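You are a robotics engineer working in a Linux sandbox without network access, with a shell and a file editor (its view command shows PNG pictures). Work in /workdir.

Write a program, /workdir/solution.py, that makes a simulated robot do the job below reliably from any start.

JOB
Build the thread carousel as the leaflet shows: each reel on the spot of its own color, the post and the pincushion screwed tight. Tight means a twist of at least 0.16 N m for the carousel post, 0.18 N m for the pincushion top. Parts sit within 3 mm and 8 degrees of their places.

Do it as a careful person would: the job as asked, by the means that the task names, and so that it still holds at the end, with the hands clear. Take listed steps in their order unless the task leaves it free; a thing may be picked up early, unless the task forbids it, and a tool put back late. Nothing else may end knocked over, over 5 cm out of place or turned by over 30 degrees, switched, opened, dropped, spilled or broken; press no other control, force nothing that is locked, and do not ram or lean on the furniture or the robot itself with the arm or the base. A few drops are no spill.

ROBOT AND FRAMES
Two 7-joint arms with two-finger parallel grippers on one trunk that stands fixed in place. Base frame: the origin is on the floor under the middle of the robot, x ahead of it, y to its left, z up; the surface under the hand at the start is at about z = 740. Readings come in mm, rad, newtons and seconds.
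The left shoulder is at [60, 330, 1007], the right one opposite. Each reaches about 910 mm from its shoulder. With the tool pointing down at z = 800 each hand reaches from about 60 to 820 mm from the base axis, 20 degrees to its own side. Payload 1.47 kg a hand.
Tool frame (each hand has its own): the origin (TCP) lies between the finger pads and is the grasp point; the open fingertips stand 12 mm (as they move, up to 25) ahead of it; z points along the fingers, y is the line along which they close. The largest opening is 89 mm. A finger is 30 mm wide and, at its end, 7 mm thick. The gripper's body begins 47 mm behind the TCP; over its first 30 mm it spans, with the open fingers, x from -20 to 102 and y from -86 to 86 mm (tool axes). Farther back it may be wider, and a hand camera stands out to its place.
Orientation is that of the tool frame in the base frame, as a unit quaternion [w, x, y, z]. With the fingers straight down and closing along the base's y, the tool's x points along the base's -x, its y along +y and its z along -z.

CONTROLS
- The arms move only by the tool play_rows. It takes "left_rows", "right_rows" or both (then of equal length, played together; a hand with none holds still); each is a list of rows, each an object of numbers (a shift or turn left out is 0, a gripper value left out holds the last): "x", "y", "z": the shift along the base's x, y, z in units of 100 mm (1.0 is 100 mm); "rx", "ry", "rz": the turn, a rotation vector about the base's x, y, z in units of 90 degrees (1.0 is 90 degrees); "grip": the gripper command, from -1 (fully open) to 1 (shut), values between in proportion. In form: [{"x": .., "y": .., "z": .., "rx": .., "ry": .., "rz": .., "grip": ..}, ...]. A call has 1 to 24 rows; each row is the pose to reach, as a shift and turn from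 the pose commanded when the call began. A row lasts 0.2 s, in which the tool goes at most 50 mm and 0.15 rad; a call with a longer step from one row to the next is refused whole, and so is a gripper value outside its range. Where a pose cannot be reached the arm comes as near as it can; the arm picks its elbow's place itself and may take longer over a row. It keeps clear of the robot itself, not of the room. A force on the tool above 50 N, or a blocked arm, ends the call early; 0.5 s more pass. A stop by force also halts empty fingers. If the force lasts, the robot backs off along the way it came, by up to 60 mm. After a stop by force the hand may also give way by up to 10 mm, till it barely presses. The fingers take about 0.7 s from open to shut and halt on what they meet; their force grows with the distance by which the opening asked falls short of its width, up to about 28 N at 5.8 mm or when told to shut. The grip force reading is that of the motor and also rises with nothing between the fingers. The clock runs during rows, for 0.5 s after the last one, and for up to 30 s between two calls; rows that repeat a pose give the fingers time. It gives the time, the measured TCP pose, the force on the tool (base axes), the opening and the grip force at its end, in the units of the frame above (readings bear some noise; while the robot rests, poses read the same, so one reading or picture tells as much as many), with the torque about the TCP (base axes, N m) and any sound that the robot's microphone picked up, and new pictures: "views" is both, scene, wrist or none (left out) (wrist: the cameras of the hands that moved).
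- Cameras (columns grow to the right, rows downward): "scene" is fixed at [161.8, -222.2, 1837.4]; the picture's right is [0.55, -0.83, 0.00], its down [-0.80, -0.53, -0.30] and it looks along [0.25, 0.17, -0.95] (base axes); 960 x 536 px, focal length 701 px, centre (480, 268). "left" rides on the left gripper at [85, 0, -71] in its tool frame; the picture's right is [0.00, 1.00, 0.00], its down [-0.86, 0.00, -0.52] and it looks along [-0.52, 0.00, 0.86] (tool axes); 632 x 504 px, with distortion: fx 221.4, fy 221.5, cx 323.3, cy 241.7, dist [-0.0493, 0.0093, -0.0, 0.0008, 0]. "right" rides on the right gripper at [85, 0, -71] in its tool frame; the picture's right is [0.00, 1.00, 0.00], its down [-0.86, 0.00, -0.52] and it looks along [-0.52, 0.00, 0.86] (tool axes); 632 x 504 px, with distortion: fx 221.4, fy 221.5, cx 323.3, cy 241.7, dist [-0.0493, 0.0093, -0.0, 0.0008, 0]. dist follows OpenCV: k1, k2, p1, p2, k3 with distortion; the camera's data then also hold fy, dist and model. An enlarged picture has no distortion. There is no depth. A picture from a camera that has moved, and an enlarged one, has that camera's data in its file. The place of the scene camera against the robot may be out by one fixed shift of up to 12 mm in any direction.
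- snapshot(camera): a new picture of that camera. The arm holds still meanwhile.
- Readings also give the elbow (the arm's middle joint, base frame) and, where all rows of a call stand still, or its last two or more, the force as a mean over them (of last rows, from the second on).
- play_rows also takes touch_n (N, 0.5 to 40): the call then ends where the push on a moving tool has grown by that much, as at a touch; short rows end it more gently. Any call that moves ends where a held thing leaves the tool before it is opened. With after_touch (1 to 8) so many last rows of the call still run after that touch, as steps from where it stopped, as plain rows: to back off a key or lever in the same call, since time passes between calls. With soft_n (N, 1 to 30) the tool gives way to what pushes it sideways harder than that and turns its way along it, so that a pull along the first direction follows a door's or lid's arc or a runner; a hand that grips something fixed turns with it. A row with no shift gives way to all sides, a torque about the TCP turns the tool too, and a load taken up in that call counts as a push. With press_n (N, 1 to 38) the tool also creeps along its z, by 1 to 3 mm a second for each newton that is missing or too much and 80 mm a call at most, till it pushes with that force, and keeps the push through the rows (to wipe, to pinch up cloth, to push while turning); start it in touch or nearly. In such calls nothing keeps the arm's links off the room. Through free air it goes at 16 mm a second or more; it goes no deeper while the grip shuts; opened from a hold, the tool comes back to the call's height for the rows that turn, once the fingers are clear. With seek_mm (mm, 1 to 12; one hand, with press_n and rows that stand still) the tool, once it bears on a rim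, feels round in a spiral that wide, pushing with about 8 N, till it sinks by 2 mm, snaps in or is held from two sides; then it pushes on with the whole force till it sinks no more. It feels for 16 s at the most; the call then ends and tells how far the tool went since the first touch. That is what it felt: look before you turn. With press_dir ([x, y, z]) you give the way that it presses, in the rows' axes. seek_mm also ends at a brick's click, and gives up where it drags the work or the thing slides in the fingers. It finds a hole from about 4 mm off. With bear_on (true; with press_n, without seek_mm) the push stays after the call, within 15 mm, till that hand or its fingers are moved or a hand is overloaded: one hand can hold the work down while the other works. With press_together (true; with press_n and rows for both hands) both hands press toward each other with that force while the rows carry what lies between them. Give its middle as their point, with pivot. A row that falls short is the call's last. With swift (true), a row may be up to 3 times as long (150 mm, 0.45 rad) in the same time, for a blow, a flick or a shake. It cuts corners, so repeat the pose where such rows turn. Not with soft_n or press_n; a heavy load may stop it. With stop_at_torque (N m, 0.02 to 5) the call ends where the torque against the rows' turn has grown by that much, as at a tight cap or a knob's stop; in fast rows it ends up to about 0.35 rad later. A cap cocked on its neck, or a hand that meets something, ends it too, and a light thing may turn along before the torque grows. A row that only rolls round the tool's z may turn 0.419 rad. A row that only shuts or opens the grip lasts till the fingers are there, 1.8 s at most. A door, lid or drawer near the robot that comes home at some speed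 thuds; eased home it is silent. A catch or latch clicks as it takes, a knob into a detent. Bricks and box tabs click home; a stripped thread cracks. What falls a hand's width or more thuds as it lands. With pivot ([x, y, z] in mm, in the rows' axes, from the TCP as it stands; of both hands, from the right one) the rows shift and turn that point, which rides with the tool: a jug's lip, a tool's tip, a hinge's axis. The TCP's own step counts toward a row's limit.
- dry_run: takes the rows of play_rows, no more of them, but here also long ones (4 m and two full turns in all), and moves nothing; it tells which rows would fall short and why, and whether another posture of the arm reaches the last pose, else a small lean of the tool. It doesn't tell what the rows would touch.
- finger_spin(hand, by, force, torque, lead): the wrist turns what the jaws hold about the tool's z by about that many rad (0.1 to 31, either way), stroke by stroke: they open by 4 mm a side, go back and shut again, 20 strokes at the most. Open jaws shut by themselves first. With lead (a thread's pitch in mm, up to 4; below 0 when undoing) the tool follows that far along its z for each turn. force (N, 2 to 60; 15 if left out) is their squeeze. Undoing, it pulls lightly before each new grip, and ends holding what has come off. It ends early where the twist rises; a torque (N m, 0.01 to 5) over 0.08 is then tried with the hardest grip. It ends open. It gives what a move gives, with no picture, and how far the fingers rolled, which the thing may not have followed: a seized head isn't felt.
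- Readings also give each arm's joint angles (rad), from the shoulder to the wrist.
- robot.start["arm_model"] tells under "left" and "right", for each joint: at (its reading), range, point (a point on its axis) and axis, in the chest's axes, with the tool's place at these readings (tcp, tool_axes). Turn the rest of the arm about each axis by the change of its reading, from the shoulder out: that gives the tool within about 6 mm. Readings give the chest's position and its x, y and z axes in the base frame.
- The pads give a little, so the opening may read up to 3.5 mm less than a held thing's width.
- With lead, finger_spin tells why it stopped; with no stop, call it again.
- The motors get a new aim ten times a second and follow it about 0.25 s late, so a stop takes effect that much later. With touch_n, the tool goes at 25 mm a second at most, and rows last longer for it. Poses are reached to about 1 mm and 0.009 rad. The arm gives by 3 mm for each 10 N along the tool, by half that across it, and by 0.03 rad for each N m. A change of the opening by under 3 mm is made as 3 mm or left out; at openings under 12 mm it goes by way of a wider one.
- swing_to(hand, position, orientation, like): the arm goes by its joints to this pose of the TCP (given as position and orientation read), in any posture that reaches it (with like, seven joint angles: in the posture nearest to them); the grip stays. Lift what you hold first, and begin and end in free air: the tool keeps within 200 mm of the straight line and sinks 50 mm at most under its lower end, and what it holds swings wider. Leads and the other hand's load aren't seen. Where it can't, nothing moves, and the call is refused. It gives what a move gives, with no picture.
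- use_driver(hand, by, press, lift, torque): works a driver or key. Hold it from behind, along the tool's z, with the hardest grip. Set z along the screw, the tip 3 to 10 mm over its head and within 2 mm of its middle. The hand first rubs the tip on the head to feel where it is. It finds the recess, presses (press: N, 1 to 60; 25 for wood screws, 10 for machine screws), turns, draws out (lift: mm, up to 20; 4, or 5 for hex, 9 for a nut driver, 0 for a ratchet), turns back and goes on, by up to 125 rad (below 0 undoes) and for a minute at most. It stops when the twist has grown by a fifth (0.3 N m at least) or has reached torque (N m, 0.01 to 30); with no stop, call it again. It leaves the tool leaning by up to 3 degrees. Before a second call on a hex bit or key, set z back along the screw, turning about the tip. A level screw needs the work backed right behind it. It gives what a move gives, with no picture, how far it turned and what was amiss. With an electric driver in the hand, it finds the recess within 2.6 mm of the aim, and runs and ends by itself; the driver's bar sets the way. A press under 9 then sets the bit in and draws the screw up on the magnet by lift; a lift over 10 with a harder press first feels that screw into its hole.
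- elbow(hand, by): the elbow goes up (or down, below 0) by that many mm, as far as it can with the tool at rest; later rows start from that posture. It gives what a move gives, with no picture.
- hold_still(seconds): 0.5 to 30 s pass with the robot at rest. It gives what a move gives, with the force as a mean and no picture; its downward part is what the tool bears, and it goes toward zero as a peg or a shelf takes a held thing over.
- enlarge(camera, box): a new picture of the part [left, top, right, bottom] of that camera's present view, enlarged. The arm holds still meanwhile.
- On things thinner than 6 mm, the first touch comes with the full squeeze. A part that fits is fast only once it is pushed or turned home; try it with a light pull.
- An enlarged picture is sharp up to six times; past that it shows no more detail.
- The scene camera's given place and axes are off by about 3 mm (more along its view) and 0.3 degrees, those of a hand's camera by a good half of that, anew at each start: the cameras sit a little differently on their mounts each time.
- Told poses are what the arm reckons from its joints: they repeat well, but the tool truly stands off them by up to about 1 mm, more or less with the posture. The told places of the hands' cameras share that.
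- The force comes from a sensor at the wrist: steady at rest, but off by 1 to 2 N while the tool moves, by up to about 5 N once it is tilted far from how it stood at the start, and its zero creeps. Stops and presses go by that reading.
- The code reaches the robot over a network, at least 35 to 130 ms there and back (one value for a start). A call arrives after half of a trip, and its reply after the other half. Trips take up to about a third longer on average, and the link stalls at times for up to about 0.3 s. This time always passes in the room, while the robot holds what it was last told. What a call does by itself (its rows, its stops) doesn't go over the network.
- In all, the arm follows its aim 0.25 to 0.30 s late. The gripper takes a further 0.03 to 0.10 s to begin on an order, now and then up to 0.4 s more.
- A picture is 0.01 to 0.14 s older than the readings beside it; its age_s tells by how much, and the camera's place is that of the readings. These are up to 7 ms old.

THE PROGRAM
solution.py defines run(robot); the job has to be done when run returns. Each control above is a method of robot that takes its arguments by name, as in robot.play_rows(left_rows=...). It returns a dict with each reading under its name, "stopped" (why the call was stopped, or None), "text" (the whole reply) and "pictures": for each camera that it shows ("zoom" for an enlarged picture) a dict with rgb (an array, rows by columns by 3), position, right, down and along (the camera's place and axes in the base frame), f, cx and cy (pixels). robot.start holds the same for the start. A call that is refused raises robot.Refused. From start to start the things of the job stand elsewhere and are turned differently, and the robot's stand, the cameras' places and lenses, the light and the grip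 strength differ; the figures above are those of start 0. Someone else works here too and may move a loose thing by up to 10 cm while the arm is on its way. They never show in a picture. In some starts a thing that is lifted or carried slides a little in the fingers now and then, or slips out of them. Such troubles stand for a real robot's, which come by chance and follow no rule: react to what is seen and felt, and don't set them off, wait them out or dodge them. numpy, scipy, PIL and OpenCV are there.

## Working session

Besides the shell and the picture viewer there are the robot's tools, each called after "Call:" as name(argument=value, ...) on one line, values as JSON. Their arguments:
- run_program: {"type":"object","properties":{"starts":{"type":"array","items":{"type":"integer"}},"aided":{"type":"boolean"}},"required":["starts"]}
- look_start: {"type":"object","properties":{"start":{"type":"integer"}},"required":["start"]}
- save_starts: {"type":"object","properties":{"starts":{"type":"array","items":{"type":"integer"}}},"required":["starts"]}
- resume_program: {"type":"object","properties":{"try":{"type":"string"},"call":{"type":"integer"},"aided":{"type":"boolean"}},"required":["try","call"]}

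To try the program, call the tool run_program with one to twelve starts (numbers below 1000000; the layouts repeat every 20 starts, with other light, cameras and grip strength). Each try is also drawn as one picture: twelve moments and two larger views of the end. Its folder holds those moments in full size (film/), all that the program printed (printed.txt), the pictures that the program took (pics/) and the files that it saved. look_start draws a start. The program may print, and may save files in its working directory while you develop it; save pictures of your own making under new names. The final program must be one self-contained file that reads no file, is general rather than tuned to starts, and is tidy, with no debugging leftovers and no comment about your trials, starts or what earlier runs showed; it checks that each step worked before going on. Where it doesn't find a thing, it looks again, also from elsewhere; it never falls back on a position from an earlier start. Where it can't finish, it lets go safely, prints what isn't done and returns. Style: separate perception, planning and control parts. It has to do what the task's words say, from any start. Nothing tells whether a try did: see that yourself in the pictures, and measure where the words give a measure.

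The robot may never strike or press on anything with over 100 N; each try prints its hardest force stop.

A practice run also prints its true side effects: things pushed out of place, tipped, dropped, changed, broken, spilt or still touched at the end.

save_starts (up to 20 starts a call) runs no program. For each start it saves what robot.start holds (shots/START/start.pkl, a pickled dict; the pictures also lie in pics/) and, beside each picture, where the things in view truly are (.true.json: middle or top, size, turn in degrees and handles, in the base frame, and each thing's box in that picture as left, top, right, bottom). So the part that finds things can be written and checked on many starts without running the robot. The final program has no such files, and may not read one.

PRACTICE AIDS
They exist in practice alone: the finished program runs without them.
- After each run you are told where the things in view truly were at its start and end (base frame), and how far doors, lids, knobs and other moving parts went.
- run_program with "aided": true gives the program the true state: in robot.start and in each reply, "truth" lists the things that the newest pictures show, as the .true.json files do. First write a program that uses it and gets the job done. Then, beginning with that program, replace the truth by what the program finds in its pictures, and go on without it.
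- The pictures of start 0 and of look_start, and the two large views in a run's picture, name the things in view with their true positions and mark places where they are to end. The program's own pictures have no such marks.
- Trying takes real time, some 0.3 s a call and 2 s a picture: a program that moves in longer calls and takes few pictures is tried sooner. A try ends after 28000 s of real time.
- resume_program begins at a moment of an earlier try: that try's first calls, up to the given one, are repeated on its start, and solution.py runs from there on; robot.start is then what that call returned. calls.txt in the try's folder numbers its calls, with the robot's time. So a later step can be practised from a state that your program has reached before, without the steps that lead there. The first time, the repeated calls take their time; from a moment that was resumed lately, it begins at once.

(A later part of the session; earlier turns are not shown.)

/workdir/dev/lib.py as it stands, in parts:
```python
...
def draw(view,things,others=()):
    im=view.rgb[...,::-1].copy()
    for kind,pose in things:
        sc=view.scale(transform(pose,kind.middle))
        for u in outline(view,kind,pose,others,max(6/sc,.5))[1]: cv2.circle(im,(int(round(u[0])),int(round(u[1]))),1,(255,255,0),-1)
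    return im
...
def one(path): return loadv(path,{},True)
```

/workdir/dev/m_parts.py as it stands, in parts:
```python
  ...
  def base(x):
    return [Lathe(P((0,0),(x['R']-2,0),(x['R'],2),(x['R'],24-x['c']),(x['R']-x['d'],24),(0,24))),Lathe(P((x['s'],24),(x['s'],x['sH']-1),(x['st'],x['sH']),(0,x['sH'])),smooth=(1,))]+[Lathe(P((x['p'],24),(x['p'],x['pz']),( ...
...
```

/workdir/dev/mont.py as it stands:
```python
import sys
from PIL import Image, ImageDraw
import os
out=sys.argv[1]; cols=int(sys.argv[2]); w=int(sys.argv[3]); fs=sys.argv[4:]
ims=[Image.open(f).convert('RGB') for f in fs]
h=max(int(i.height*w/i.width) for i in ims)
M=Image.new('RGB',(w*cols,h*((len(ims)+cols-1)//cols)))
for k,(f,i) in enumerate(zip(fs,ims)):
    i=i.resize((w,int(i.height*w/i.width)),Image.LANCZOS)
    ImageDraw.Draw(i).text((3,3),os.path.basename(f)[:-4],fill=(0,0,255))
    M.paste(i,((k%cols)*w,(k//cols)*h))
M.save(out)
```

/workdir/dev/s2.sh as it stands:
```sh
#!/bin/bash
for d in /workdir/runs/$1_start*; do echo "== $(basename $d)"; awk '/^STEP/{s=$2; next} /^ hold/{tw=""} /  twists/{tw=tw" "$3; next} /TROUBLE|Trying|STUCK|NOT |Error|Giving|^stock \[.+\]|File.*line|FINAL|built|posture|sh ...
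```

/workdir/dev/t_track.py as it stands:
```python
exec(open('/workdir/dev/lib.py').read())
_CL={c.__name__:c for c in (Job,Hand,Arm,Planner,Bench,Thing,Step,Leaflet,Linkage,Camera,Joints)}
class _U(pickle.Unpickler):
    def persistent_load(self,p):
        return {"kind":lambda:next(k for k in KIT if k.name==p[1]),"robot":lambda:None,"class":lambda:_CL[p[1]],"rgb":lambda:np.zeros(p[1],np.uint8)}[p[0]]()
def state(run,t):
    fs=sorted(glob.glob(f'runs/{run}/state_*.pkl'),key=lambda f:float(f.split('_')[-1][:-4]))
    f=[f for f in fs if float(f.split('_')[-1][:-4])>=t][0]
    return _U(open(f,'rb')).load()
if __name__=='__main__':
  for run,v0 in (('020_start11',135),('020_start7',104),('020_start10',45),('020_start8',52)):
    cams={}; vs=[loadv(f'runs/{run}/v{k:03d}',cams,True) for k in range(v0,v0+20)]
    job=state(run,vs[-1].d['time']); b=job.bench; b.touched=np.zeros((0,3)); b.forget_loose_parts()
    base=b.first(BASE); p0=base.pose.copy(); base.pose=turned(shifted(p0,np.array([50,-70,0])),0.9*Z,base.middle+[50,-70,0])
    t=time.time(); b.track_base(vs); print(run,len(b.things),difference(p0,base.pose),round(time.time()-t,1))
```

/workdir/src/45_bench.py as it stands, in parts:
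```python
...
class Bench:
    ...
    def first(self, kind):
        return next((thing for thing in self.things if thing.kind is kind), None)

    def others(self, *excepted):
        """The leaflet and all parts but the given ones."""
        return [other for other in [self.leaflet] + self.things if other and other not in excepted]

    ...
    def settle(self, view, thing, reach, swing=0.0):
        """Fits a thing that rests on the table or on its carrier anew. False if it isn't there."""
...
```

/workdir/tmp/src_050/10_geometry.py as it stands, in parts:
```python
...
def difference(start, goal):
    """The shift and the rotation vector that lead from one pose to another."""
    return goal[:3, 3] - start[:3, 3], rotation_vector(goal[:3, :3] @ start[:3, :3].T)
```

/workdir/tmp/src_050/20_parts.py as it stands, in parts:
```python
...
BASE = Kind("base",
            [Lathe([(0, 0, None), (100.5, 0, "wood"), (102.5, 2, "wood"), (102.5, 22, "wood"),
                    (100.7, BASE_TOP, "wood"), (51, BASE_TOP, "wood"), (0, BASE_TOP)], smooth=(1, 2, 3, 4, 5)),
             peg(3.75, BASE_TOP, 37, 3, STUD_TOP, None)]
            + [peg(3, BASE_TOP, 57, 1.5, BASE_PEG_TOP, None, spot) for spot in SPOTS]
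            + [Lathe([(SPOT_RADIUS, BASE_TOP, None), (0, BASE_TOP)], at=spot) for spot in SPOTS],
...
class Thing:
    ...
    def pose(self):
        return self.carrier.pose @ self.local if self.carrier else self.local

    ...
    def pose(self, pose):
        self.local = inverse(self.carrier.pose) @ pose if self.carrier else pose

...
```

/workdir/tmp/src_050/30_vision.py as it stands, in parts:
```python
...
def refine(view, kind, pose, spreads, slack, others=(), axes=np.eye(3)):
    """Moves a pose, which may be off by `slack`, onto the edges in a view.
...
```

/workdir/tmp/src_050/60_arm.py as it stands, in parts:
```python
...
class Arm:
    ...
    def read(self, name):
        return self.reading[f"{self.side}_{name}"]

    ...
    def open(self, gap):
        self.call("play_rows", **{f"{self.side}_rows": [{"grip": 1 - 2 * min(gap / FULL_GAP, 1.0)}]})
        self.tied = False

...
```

Call:
run_program(starts=[33,34,35,37,39,41], aided=true)

```text
start 33: the program ran to its end; ended at 923 s after 779 calls; force stops 0; side effects: none; picture: runs/052_start33/film.png
truly, at the start (base frame, mm): quilting thread reel middle [323.0, 255.0, 763.0], turned -90.0 degrees; quilting thread reel middle [358.0, 305.0, 763.0], turned -171.0 degrees; quilting thread reel middle [482.0, 312.0, 763.0], turned 110.0 degrees; quilting thread reel middle [432.0, 497.0, 763.0], turned 60.0 degrees; quilting thread reel middle [358.0, 200.0, 763.0], turned -90.0 degrees; quilting thread reel middle [679.0, 155.0, 763.0], turned -148.0 degrees; quilting thread reel middle [386.0, 406.0, 763.0], turned 80.0 degrees; quilting thread reel middle [518.0, 197.0, 763.0], turned 13.0 degrees; upper tier middle [519.0, -135.0, 751.0], turned 93.0 degrees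; brass thimble middle [282.0, -166.0, 751.0], turned -103.0 degrees; wound bobbin middle [317.0, -103.0, 746.0], turned -69.0 degrees; wound bobbin middle [313.0, 70.0, 746.0], turned 100.0 degrees; brass thimble middle [730.0, -252.0, 751.0], turned -60.0 degrees; wound bobbin middle [414.0, -174.0, 746.0], turned -173.0 degrees; wound bobbin middle [411.0, -115.0, 746.0], turned -26.0 degrees; ribbon roll middle [388.0, -235.0, 750.0], turned 5.0 degrees
truly, at the end (base frame, mm): quilting thread reel middle [401.0, 50.0, 787.0], turned -165.0 degrees; quilting thread reel middle [422.0, -2.0, 787.0], turned -77.0 degrees; quilting thread reel middle [475.0, -24.0, 787.0], turned 100.0 degrees; quilting thread reel middle [528.0, -2.0, 787.0], turned -27.0 degrees; quilting thread reel middle [549.0, 50.0, 787.0], turned -38.0 degrees; quilting thread reel middle [527.0, 102.0, 787.0], turned -163.0 degrees; quilting thread reel middle [475.0, 124.0, 787.0], turned 89.0 degrees; quilting thread reel middle [423.0, 102.0, 787.0], turned -60.0 degrees; upper tier middle [475.0, 50.0, 860.0], turned 84.0 degrees; brass thimble middle [519.0, 46.0, 867.0], turned -155.0 degrees; wound bobbin middle [449.0, 14.0, 862.0], turned -74.0 degrees; wound bobbin middle [456.0, 90.0, 862.0], turned 142.0 degrees; brass thimble middle [430.0, 54.0, 867.0], turned -36.0 degrees; wound bobbin middle [501.0, 86.0, 862.0], turned -180.0 degrees; wound bobbin middle [494.0, 9.0, 862.0], turned -19.0 degrees; ribbon roll middle [475.0, 50.0, 881.0], turned 28.0 degrees

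start 34: the program ran to its end; ended at 1081 s after 888 calls; force stops 0; side effects: none; picture: runs/052_start34/film.png
truly, at the start (base frame, mm): quilting thread reel middle [529.0, 232.0, 763.0], turned -51.0 degrees; quilting thread reel middle [487.0, 296.0, 763.0], turned -3.0 degrees; quilting thread reel middle [405.0, 258.0, 763.0], turned 26.0 degrees; quilting thread reel middle [392.0, 178.0, 763.0], turned 80.0 degrees; quilting thread reel middle [354.0, -141.0, 763.0], turned 154.0 degrees; quilting thread reel middle [589.0, 310.0, 763.0], turned 61.0 degrees; quilting thread reel middle [694.0, 151.0, 763.0], turned -98.0 degrees; quilting thread reel middle [683.0, 223.0, 763.0], turned 21.0 degrees; upper tier middle [595.0, -276.0, 751.0], turned -91.0 degrees; brass thimble middle [386.0, 23.0, 751.0], turned 137.0 degrees; wound bobbin middle [699.0, -12.0, 746.0], turned -108.0 degrees; wound bobbin middle [388.0, -429.0, 746.0], turned -104.0 degrees; brass thimble middle [389.0, -380.0, 751.0], turned -76.0 degrees; wound bobbin middle [443.0, -226.0, 746.0], turned 73.0 degrees; wound bobbin middle [703.0, -187.0, 746.0], turned 140.0 degrees; ribbon roll middle [479.0, -521.0, 750.0], turned 70.0 degrees
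truly, at the end (base frame, mm): quilting thread reel middle [451.0, -50.0, 787.0], turned 44.0 degrees; quilting thread reel middle [473.0, -103.0, 787.0], turned -71.0 degrees; quilting thread reel middle [525.0, -124.0, 787.0], turned 90.0 degrees; quilting thread reel middle [578.0, -102.0, 787.0], turned 132.0 degrees; quilting thread reel middle [599.0, -50.0, 787.0], turned 154.0 degrees; quilting thread reel middle [578.0, 3.0, 787.0], turned 74.0 degrees; quilting thread reel middle [525.0, 24.0, 787.0], turned -63.0 degrees; quilting thread reel middle [473.0, 3.0, 787.0], turned -39.0 degrees; upper tier middle [525.0, -50.0, 860.0], turned -89.0 degrees; brass thimble middle [481.0, -51.0, 867.0], turned 113.0 degrees; wound bobbin middle [503.0, -89.0, 862.0], turned -95.0 degrees; wound bobbin middle [548.0, -89.0, 862.0], turned -56.0 degrees; brass thimble middle [570.0, -50.0, 867.0], turned -75.0 degrees; wound bobbin middle [547.0, -12.0, 862.0], turned 63.0 degrees; wound bobbin middle [503.0, -12.0, 862.0], turned 165.0 degrees; ribbon roll middle [525.0, -50.0, 881.0], turned 130.0 degrees

start 35: the program ran to its end; ended at 992 s after 830 calls; force stops 0; side effects: none; picture: runs/052_start35/film.png
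truly, at the start (base frame, mm): quilting thread reel middle [483.0, 378.0, 763.0], turned -4.0 degrees; quilting thread reel middle [297.0, 417.0, 763.0], turned 55.0 degrees; quilting thread reel middle [421.0, 437.0, 763.0], turned 163.0 degrees; quilting thread reel middle [498.0, 482.0, 763.0], turned 75.0 degrees; quilting thread reel middle [457.0, 301.0, 763.0], turned -7.0 degrees; quilting thread reel middle [335.0, 535.0, 763.0], turned 80.0 degrees; quilting thread reel middle [376.0, -56.0, 763.0], turned 140.0 degrees; quilting thread reel middle [669.0, 469.0, 763.0], turned -152.0 degrees; upper tier middle [498.0, -135.0, 751.0], turned -92.0 degrees; brass thimble middle [300.0, -91.0, 751.0], turned 62.0 degrees; wound bobbin middle [284.0, -333.0, 746.0], turned 152.0 degrees; wound bobbin middle [246.0, -178.0, 746.0], turned -143.0 degrees; brass thimble middle [241.0, 59.0, 751.0], turned 4.0 degrees; wound bobbin middle [341.0, 244.0, 746.0], turned -95.0 degrees; wound bobbin middle [682.0, -243.0, 746.0], turned 131.0 degrees; ribbon roll middle [499.0, -373.0, 750.0], turned -23.0 degrees
truly, at the end (base frame, mm): quilting thread reel middle [352.0, 101.0, 787.0], turned -100.0 degrees; quilting thread reel middle [373.0, 48.0, 787.0], turned 119.0 degrees; quilting thread reel middle [425.0, 26.0, 787.0], turned 84.0 degrees; quilting thread reel middle [477.0, 48.0, 787.0], turned -19.0 degrees; quilting thread reel middle [499.0, 100.0, 787.0], turned -78.0 degrees; quilting thread reel middle [477.0, 153.0, 787.0], turned 16.0 degrees; quilting thread reel middle [425.0, 174.0, 787.0], turned -134.0 degrees; quilting thread reel middle [373.0, 153.0, 787.0], turned 112.0 degrees; upper tier middle [425.0, 100.0, 860.0], turned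 -91.0 degrees; brass thimble middle [380.0, 101.0, 867.0], turned 97.0 degrees; wound bobbin middle [402.0, 62.0, 862.0], turned -125.0 degrees; wound bobbin middle [403.0, 140.0, 862.0], turned -133.0 degrees; brass thimble middle [470.0, 100.0, 867.0], turned 29.0 degrees; wound bobbin middle [448.0, 139.0, 862.0], turned -108.0 degrees; wound bobbin middle [447.0, 61.0, 862.0], turned 165.0 degrees; ribbon roll middle [426.0, 100.0, 881.0], turned 39.0 degrees

start 37: the program ran to its end; ended at 956 s after 825 calls; force stops 0; side effects: none; picture: runs/052_start37/film.png
truly, at the start (base frame, mm): quilting thread reel middle [577.0, 159.0, 763.0], turned 46.0 degrees; quilting thread reel middle [386.0, 393.0, 763.0], turned -63.0 degrees; quilting thread reel middle [424.0, 211.0, 763.0], turned 133.0 degrees; quilting thread reel middle [481.0, 374.0, 763.0], turned -128.0 degrees; quilting thread reel middle [553.0, 334.0, 763.0], turned -119.0 degrees; quilting thread reel middle [324.0, 50.0, 763.0], turned -93.0 degrees; quilting thread reel middle [500.0, 194.0, 763.0], turned 149.0 degrees; quilting thread reel middle [413.0, 297.0, 763.0], turned -2.0 degrees; upper tier middle [625.0, -274.0, 751.0], turned -14.0 degrees; brass thimble middle [446.0, -214.0, 751.0], turned 49.0 degrees; wound bobbin middle [390.0, 2.0, 746.0], turned 169.0 degrees; wound bobbin middle [324.0, -217.0, 746.0], turned 7.0 degrees; brass thimble middle [627.0, -154.0, 751.0], turned 63.0 degrees; wound bobbin middle [363.0, -186.0, 746.0], turned -89.0 degrees; wound bobbin middle [348.0, -13.0, 746.0], turned -13.0 degrees; ribbon roll middle [370.0, -363.0, 750.0], turned 163.0 degrees
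truly, at the end (base frame, mm): quilting thread reel middle [451.0, 0.0, 787.0], turned -26.0 degrees; quilting thread reel middle [472.0, -52.0, 787.0], turned 21.0 degrees; quilting thread reel middle [525.0, -73.0, 787.0], turned 68.0 degrees; quilting thread reel middle [577.0, -53.0, 787.0], turned 148.0 degrees; quilting thread reel middle [599.0, 0.0, 787.0], turned -83.0 degrees; quilting thread reel middle [577.0, 52.0, 787.0], turned -68.0 degrees; quilting thread reel middle [525.0, 74.0, 787.0], turned -168.0 degrees; quilting thread reel middle [472.0, 52.0, 787.0], turned 43.0 degrees; upper tier middle [525.0, 0.0, 860.0], turned 29.0 degrees; brass thimble middle [480.0, 0.0, 867.0], turned 73.0 degrees; wound bobbin middle [548.0, 38.0, 862.0], turned -168.0 degrees; wound bobbin middle [547.0, -39.0, 862.0], turned 26.0 degrees; wound bobbin middle [502.0, -39.0, 862.0], turned -126.0 degrees; wound bobbin middle [503.0, 39.0, 862.0], turned 35.0 degrees; rolled tape measure middle [525.0, 0.0, 901.0], turned 67.0 degrees; carousel post middle [525.0, 0.0, 844.0], turned 158.0 degrees

start 39: the program ran to its end; ended at 883 s after 772 calls; force stops 0; side effects: none; picture: runs/052_start39/film.png
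truly, at the start (base frame, mm): quilting thread reel middle [423.0, 175.0, 763.0], turned 44.0 degrees; quilting thread reel middle [552.0, 145.0, 763.0], turned 71.0 degrees; quilting thread reel middle [549.0, 244.0, 763.0], turned -140.0 degrees; quilting thread reel middle [344.0, 118.0, 763.0], turned -174.0 degrees; quilting thread reel middle [613.0, 255.0, 763.0], turned -180.0 degrees; quilting thread reel middle [509.0, 334.0, 763.0], turned -83.0 degrees; quilting thread reel middle [368.0, 428.0, 763.0], turned 149.0 degrees; quilting thread reel middle [672.0, 215.0, 763.0], turned -45.0 degrees; upper tier middle [557.0, -222.0, 751.0], turned -176.0 degrees; brass thimble middle [390.0, -317.0, 751.0], turned -21.0 degrees; wound bobbin middle [370.0, -87.0, 746.0], turned 135.0 degrees; wound bobbin middle [649.0, -351.0, 746.0], turned -154.0 degrees; brass thimble middle [648.0, -245.0, 751.0], turned 164.0 degrees; wound bobbin middle [416.0, -253.0, 746.0], turned 123.0 degrees; wound bobbin middle [571.0, -466.0, 746.0], turned -141.0 degrees; ribbon roll middle [482.0, -333.0, 750.0], turned 15.0 degrees
truly, at the end (base frame, mm): quilting thread reel middle [451.0, 0.0, 787.0], turned -19.0 degrees; quilting thread reel middle [473.0, -52.0, 787.0], turned -171.0 degrees; quilting thread reel middle [525.0, -74.0, 787.0], turned 145.0 degrees; quilting thread reel middle [577.0, -53.0, 787.0], turned 159.0 degrees; quilting thread reel middle [599.0, 0.0, 787.0], turned -157.0 degrees; quilting thread reel middle [578.0, 52.0, 787.0], turned -72.0 degrees; quilting thread reel middle [525.0, 74.0, 787.0], turned 156.0 degrees; quilting thread reel middle [473.0, 52.0, 787.0], turned -144.0 degrees; upper tier middle [525.0, 0.0, 860.0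], turned -150.0 degrees; brass thimble middle [480.0, 0.0, 867.0], turned 14.0 degrees; wound bobbin middle [502.0, -39.0, 862.0], turned 134.0 degrees; wound bobbin middle [547.0, -39.0, 862.0], turned -119.0 degrees; brass thimble middle [570.0, -1.0, 867.0], turned 141.0 degrees; wound bobbin middle [547.0, 38.0, 862.0], turned 148.0 degrees; wound bobbin middle [502.0, 38.0, 862.0], turned -98.0 degrees; ribbon roll middle [525.0, -1.0, 881.0], turned 51.0 degrees

start 41: the program ran to its end; ended at 898 s after 762 calls; force stops 0; side effects: none; picture: runs/052_start41/film.png
truly, at the start (base frame, mm): quilting thread reel middle [476.0, 185.0, 763.0], turned -138.0 degrees; quilting thread reel middle [323.0, 186.0, 763.0], turned -102.0 degrees; quilting thread reel middle [252.0, 298.0, 763.0], turned 42.0 degrees; quilting thread reel middle [384.0, 218.0, 763.0], turned 149.0 degrees; quilting thread reel middle [262.0, 213.0, 763.0], turned 123.0 degrees; quilting thread reel middle [341.0, 304.0, 763.0], turned 173.0 degrees; quilting thread reel middle [454.0, 325.0, 763.0], turned 139.0 degrees; quilting thread reel middle [582.0, 92.0, 763.0], turned 118.0 degrees; upper tier middle [440.0, -227.0, 751.0], turned 116.0 degrees; brass thimble middle [556.0, -237.0, 751.0], turned 132.0 degrees; wound bobbin middle [503.0, -465.0, 746.0], turned -143.0 degrees; wound bobbin middle [299.0, -197.0, 746.0], turned 107.0 degrees; brass thimble middle [594.0, -121.0, 751.0], turned 27.0 degrees; wound bobbin middle [543.0, -343.0, 746.0], turned 166.0 degrees; wound bobbin middle [406.0, -351.0, 746.0], turned 153.0 degrees; ribbon roll middle [251.0, -330.0, 750.0], turned -111.0 degrees
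truly, at the end (base frame, mm): quilting thread reel middle [351.0, 0.0, 787.0], turned -45.0 degrees; quilting thread reel middle [373.0, -52.0, 787.0], turned -176.0 degrees; quilting thread reel middle [425.0, -74.0, 787.0], turned -21.0 degrees; quilting thread reel middle [477.0, -52.0, 787.0], turned 99.0 degrees; quilting thread reel middle [499.0, 0.0, 787.0], turned 168.0 degrees; quilting thread reel middle [477.0, 52.0, 787.0], turned 134.0 degrees; quilting thread reel middle [424.0, 74.0, 787.0], turned 41.0 degrees; quilting thread reel middle [372.0, 53.0, 787.0], turned 80.0 degrees; upper tier middle [425.0, 0.0, 860.0], turned 150.0 degrees; brass thimble middle [469.0, 1.0, 867.0], turned -155.0 degrees; wound bobbin middle [402.0, -39.0, 862.0], turned -94.0 degrees; wound bobbin middle [402.0, 39.0, 862.0], turned 120.0 degrees; brass thimble middle [380.0, 0.0, 867.0], turned 51.0 degrees; wound bobbin middle [447.0, 39.0, 862.0], turned 166.0 degrees; wound bobbin middle [447.0, -38.0, 862.0], turned -171.0 degrees; ribbon roll middle [425.0, 0.0, 881.0], turned -123.0 degrees
```

```bash
cd /workdir && dev/s2.sh 052 150 14; for r in runs/052_*; do echo -n "$r: "; awk '/^ hold/{printf "%s %s |", $2, $3} /  twists/{printf " %s:%s", $2,$3} /skew/{printf " [%s %.1f]", $1, $NF} /SEEK/{printf " SEEK"}' $r/printed.txt; echo; done
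```

```text
== 052_start33
4: TROUBLE: the left hand was stopped: stopped in row 3 (left hand): the held thing left the tool; the commanded pose is now the measured one.
18: TROUBLE: the white bobbin is not where it was.
18: TROUBLE: the white bobbin is not where it was.
18: TROUBLE: the white bobbin is not where it was.
18: TROUBLE: the white bobbin is not where it was.
18: TROUBLE: the white bobbin is not where it was.
18: Giving up: 5 attempts have failed.
18: NOT done: pincushion.
twists 0.34 0.38 0.25 0.19
== 052_start34
4: TROUBLE: the left hand was stopped: stopped in row 7 (left hand): the held thing left the tool; the commanded pose is now the measured one.
4: shift lying yellow reel left Stance(turn=90, tilt=15, aside=0) 70.0 [427.5 109.78 756.08] 1.5707963267948966
4: shift lying yellow reel left Stance(turn=180, tilt=-30, aside=0.0) 56 [450. 105. 740.] 0.0
5: TROUBLE: the orange reel is not where it was.
18: TROUBLE: the white bobbin is not where it was.
18: TROUBLE: the white bobbin is not where it was.
18: TROUBLE: the white bobbin is not where it was.
18: TROUBLE: the white bobbin is not where it was.
18: TROUBLE: the white bobbin is not where it was.
18: Giving up: 5 attempts have failed.
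18: NOT done: pincushion.
twists 0.28 0.41 0.49 0.37
== 052_start35
13: TROUBLE: the right hand was stopped: stopped in row 8 (right hand): the held thing left the tool; the commanded pose is now the measured one.
13: TROUBLE: the fingers have missed the white bobbin.
18: TROUBLE: the white bobbin is not where it was.
18: TROUBLE: the white bobbin is not where it was.
18: TROUBLE: the white bobbin is not where it was.
18: TROUBLE: the white bobbin is not where it was.
18: TROUBLE: the white bobbin is not where it was.
18: Giving up: 5 attempts have failed.
18: NOT done: pincushion.
twists 0.46 0.26 0.17 0.12
== 052_start37
7: TROUBLE: the left hand was stopped: stopped in row 3 (left hand): the held thing left the tool; the commanded pose is now the measured one.
7: shift lying pink reel left Stance(turn=180, tilt=-30, aside=0.0) 56 [405. 180. 740.] 0.0
18: TROUBLE: the white bobbin is not where it was.
18: TROUBLE: the white bobbin is not where it was.
18: TROUBLE: the white bobbin is not where it was.
18: TROUBLE: the white bobbin is not where it was.
18: TROUBLE: the white bobbin is not where it was.
18: Giving up: 5 attempts have failed.
18: NOT done: pincushion.
twists 0.38 0.28 0.15 0.12
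== 052_start39
4: STUCK 33.78416368222349
10: TROUBLE: the fingers have missed the black bobbin.
18: TROUBLE: the base is not where it was.
18: TROUBLE: the white bobbin is not where it was.
18: TROUBLE: the white bobbin is not where it was.
18: TROUBLE: the white bobbin is not where it was.
18: TROUBLE: the white bobbin is not where it was.
18: Giving up: 5 attempts have failed.
18: NOT done: pincushion.
twists 0.24 0.14 -0.03 0.24
== 052_start41
18: TROUBLE: the white bobbin is not where it was.
18: TROUBLE: the white bobbin is not where it was.
18: TROUBLE: the white bobbin is not where it was.
18: TROUBLE: the white bobbin is not where it was.
18: TROUBLE: the white bobbin is not where it was.
18: Giving up: 5 attempts have failed.
18: NOT done: pincushion.
twists 0.33 0.21 0.1 -0.02
runs/052_start33: left Hold(width=37.8, | 0.5:0.34 0.1:0.38 0.1:0.25 0.1:0.19 [skew -5.4] [INJECT 5.0] [skew -5.6] [INJECT -5.0] [skew -5.6] [INJECT 5.0] [skew -5.6] [INJECT -5.0] [skew -5.6] [INJECT 5.0]
runs/052_start34: right Hold(width=37.8, | 0.5:0.28 0.1:0.41 0.1:0.49 0.1:0.37 SEEK [skew 0.7] [INJECT -5.0] [skew 0.7] [INJECT 5.0] [skew 0.7] [INJECT -5.0] [skew 0.7] [INJECT -5.0] [skew 0.7] [INJECT -5.0]
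runs/052_start35: left Hold(width=37.8, | 0.5:0.46 0.1:0.26 0.1:0.17 0.1:0.12 SEEK SEEK SEEK [skew -0.9] [INJECT -5.0] [skew -0.8] [INJECT -5.0] [skew -0.6] [INJECT 5.0] [skew -0.7] [INJECT -5.0] [skew -0.7] [INJECT -5.0]
runs/052_start37: left Hold(width=37.8, | 0.5:0.38 0.1:0.28 0.1:0.15 0.1:0.12 [skew -0.6] [INJECT 5.0] [skew -0.9] [INJECT 5.0] [skew -0.9] [INJECT -5.0] [skew -0.9] [INJECT 5.0] [skew -0.6] [INJECT 5.0]
runs/052_start39: right Hold(width=37.8, | 0.5:0.24 0.1:0.14 0.1:-0.03 0.1:0.24 [skew -0.5] [INJECT -5.0] [skew -0.3] [INJECT -5.0] [skew -0.4] [INJECT 5.0] [skew -0.4] [INJECT -5.0]
runs/052_start41: left Hold(width=37.8, | 0.5:0.33 0.1:0.21 0.1:0.1 0.1:-0.02 SEEK [skew 0.0] [INJECT 5.0] [skew -0.2] [INJECT -5.0] [skew -0.3] [INJECT -5.0] [skew -0.2] [INJECT 5.0] [skew -0.2] [INJECT -5.0]
```

```bash
cd /workdir && for s in 33 41 39; do grep -A14 "STEP 18" runs/052_start$s/printed.txt | grep -v "elbow\|  -> " | cut -c1-170 | head -11; done; python dev/mont.py tmp/m.png 3 520 $(for s in 33 34 35 37 39 41; do echo runs/052_start$s/$(grep -A1 " handle" runs/052_start$s/printed.txt | grep -o "v[0-9][0-9][0-9]" | head -1).jpg; done)
```

```text
STEP 18 pincushion t=706.4
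  settle base v157 [474.75  50.07 739.97] [ 0.17  0.   -0.03] -0.0 0.80 0.38
  settle upper tier v158 [474.69  49.64 848.96] [-0.39 -0.21 -0.01] 0.2 0.62 0.60
  skew -5.412972933716392
INJECT skew 5.0
 handle white bobbin 240 0 43
  settle white bobbin v159 [448.79  13.66 855.97] [0. 0. 0.] 0.0 0.00 0.00
TROUBLE: the white bobbin is not where it was.
  base [(0.08, 0.68, [0.2, -0.1], 0.2), (0.0, 0.14, [60.8, 30.0], 17.0), (0.08, 0.61, [-0.0, -0.1], -0.0), (0.0, 0.1, [14.2, -47.4], 166.0), (0.08, 0.62, [-0.2, 0.0], 0.1
stock [] v160
[]
STEP 18 pincushion t=692.4
  settle base v138 [424.7    0.81 739.82] [-0.03 -0.06 -0.18] 0.0 0.83 0.55
  settle upper tier v139 [424.64   0.95 848.81] [-0.27  0.4  -0.01] 0.1 0.71 0.61
  skew 0.036240930725601035
INJECT skew 5.0
 handle white bobbin 240 0 33
  settle white bobbin v140 [402.25 -38.17 855.82] [0. 0. 0.] 0.0 0.00 0.00
TROUBLE: the white bobbin is not where it was.
  base [(0.08, 0.55, [-0.2, -0.3], -0.1), (0.0, 0.51, [-0.4, -0.2], 180.0), (0.08, 0.61, [-0.2, 0.1], 0.1), (0.0, 0.62, [-0.1, 0.0], 0.1), (0.08, 0.62, [-0.2, -0.1], -0.1
stock [] v141
[]
STEP 18 pincushion t=687.8
  settle base v158 [528.6    1.16 740.02] [3.12 1.8  0.02] 2.1 0.41 0.53
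TROUBLE: the base is not where it was.
  base [(0.08, 0.61, [0.2, 0.2], 0.0), (0.0, 0.6, [0.1, 0.2], 0.0), (0.08, 0.63, [0.1, -0.2], 0.1), (0.0, 0.63, [0.2, -0.2], 0.1), (0.08, 0.71, [0.4, -0.0], 0.0), (0.0, 0
stock [] v159
[]
STEP 18 pincushion t=713.3
  settle base v180 [525.58  -0.68 739.96] [-0.27  0.04 -0.04] -0.1 0.80 0.48
  settle upper tier v181 [525.24  -1.07 848.97] [ 0.16 -0.47  0.01] -0.1 0.68 0.68
  skew -0.5000606572322791
INJECT skew -5.0
```

View /workdir/tmp/m.png

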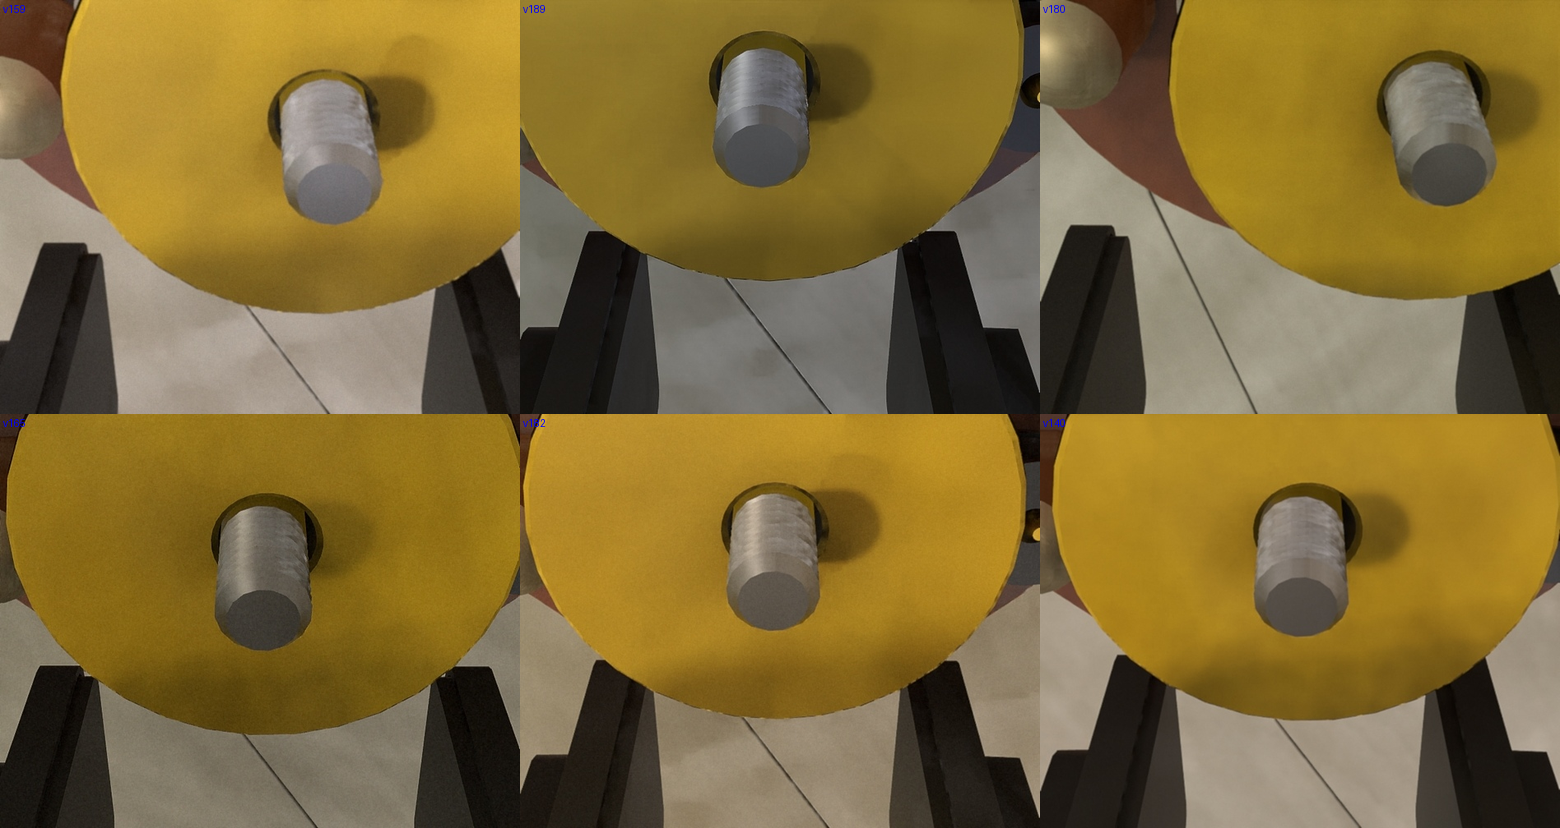

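```bash
cd /workdir && grep -E "STEP|settle upper tier|SEEK|  in " runs/052_start33/printed.txt | sed -n '/STEP 9/,$p' | cut -c1-120 | head -40; grep -A12 "STEP 9" runs/052_start33/printed.txt | grep -v "elbow\|->" | cut -c1-130;  grep -A16 "STEP 4 " runs/052_start39/printed.txt | grep -v "elbow\|->" | cut -c1-130; cat > tmp/t_b.py <<'E'
exec(open('/workdir/dev/t_track.py').read().split("if __name__")[0])
_CL['Stance']=Stance
v=one('runs/052_start39/v158'); job=state('052_start39',687.7); b=job.bench; base=b.first(BASE)
print(base.pose[:3,3], v.eye)
cv2.imwrite('tmp/m.png',draw(v,[(BASE,base.pose)],b.others(base)))
print(b.settle(v,base,4))
f=refine(v,BASE,base.pose,(3,3,.3,.001,.001,.1),1.5,b.others(base)); print(f.edges,f.colours,difference(base.pose,f.pose))
E
python tmp/t_b.py
```

```text
STEP 9 upper tier t=487.5
  settle upper tier v102 [ 519.1  -134.67  740.01] [-0.15  0.11  0.01] -0.2 0.82 0.93
  in [-0.04 -0.    0.14] [-0.6, 0.2, -0.7] 29.1 False
  settle upper tier v107 [474.51  49.58 848.75] [ 0.05 -0.27  0.03] -5.3 0.78 0.88
STEP 10 black bobbin t=515.9
  settle upper tier v111 [474.82  49.48 848.94] [ 0.15 -0.18  0.  ] -0.1 0.89 0.95
  in [-0.01 -0.11  0.31] [-0.5, -0.6, 0.2] 20.3 False
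STEP 11 black bobbin t=543.4
  settle upper tier v117 [474.78  49.62 848.94] [-0.22  0.26  0.01] 0.1 0.75 0.93
  in [-0.09 -0.06 -0.  ] [-0.7, 0.5, -0.3] 20.8 False
STEP 12 white bobbin t=567.8
  settle upper tier v123 [474.51  49.48 848.89] [ 0.27 -0.36  0.02] -0.3 0.80 0.77
  in [-0.26  0.2   0.26] [-0.6, 0.6, 0.4] 20.3 False
STEP 13 white bobbin t=589.3
  settle upper tier v129 [474.88  49.57 848.88] [-0.01  0.37  0.01] 0.1 0.69 0.88
  in [0.24 0.35 0.18] [-1.3, 0.0, 1.6] 20.8 False
STEP 14 thimble t=612.5
  settle upper tier v135 [474.52  49.61 849.02] [-0.07 -0.12  0.01] 0.0 0.70 0.78
  in [-0.46  0.23  0.13] [-0.7, 0.6, 0.1] 18.4 False
STEP 15 thimble t=634.2
  settle upper tier v141 [474.77  49.78 848.97] [ 0.28  0.07 -0.  ] -0.1 0.61 0.64
  in [0.07 0.01 0.22] [-0.5, 0.1, -0.3] 18.4 False
STEP 16 ribbon roll t=658.5
  in [0.34 0.28 0.28] [-0.8, 0.5, 1.3] 48.8 False
STEP 17 tape measure t=681.8
  in [-0.38 -0.1   0.48] [-0.6, 0.1, -0.3] 46.7 False
STEP 18 pincushion t=706.4
  settle upper tier v158 [474.69  49.64 848.96] [-0.39 -0.21 -0.01] 0.2 0.62 0.60
STEP 18 pincushion t=737.0
  settle upper tier v182 [474.48  49.45 848.91] [0.09 0.02 0.  ] -0.2 0.58 0.66
STEP 18 pincushion t=789.8
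  settle upper tier v206 [474.77  49.64 848.93] [ 0.02  0.14 -0.  ] -0.0 0.59 0.64
STEP 18 pincushion t=841.0
  settle upper tier v230 [474.64  49.64 848.98] [-0.02 -0.02 -0.  ] 0.0 0.56 0.65
STEP 18 pincushion t=892.3
  settle upper tier v254 [474.71  49.56 848.94] [ 0.05 -0.08  0.  ] -0.0 0.55 0.65
STEP 9 upper tier t=487.5
 pick upper tier right 312 0 52
  settle upper tier v102 [ 519.1  -134.67  740.01] [-0.15  0.11  0.01] -0.2 0.82 0.93
  grip 29.6 [-0.7, 0.2, -0.4] 23.1 [0.403, 0.398, -0.002, 2.133, -0.003, 0.609, -1.895]
  held v103 [-0.04 -0.28  0.25] 0.85 0.84
  settle base v104 [474.74  49.85 739.73] [-0.33 -0.34 -0.27] -0.2 0.93 0.75
  settle post v105 [474.47  49.84 763.73] [-0.05  0.13  0.  ] -0.0 0.85 0.99
  held v106 [-0.13  0.05 -0.01] 0.87 0.82
  above [-0.24  0.2  76.54]
   lower 848.4 [474.87  50.22 910.17] [-0.6, 0.1, -0.8]
  in [-0.04 -0.    0.14] [-0.6, 0.2, -0.7] 29.1 False
STEP 4 yellow reel t=302.6
 pick yellow reel left 132 0 54
  settle yellow reel v055 [548.94 243.07 739.67] [-0.91  0.89 -0.33] 0.0 0.90 0.95
  grip 31.9 [0.1, 0.3, 0.2] 27.8 [0.538, 0.391, -0.367, 2.135, 0.229, 0.648, -0.826]
  held v056 [-0.29 -0.28  0.07] 0.91 0.76
  settle base v057 [525.31  -0.69 739.73] [-0.05  0.01 -0.27] -0.0 0.84 0.52
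  held v058 [-0.61 -0.37 -0.45] 0.94 0.78
  above [ 0.51 -0.34 38.98]
   lower 763.5 [526.07 -75.32 797.54] [-0.3, 0.5, 0.4]
  in [ 0.81 -0.64 33.78] [-0.3, 0.5, 0.4] 31.9 True
  STUCK 33.78416368222349
  settle base v059 [525.24  -0.69 739.75] [-0.06 -0.02 -0.25] 0.0 0.83 0.51
  held v060 [0.19 0.31 0.46] 0.94 0.73
  above [-0.23  0.01 38.81]
  in [-0.03 -0.19 -0.29] [-0.2, 0.2, -0.1] 31.9 False
  settle yellow reel v061 [525.44 -74.85 763.77] [ 0.23 -0.17 -0.  ] 0.0 0.92 0.89
STEP 5 orange reel t=333.0
[525.48  -0.64 739.87] [ 624.81   68.97 1058.95]
  settle base runs/052_start39/v158 [528.55   1.08 740.03] [3.08 1.72 0.03] 1.9 0.43 0.52
False
0.8125451 0.36818747140943914 (array([ 0.18, -0.02, -0.09]), array([-0., -0., -0.]))
```

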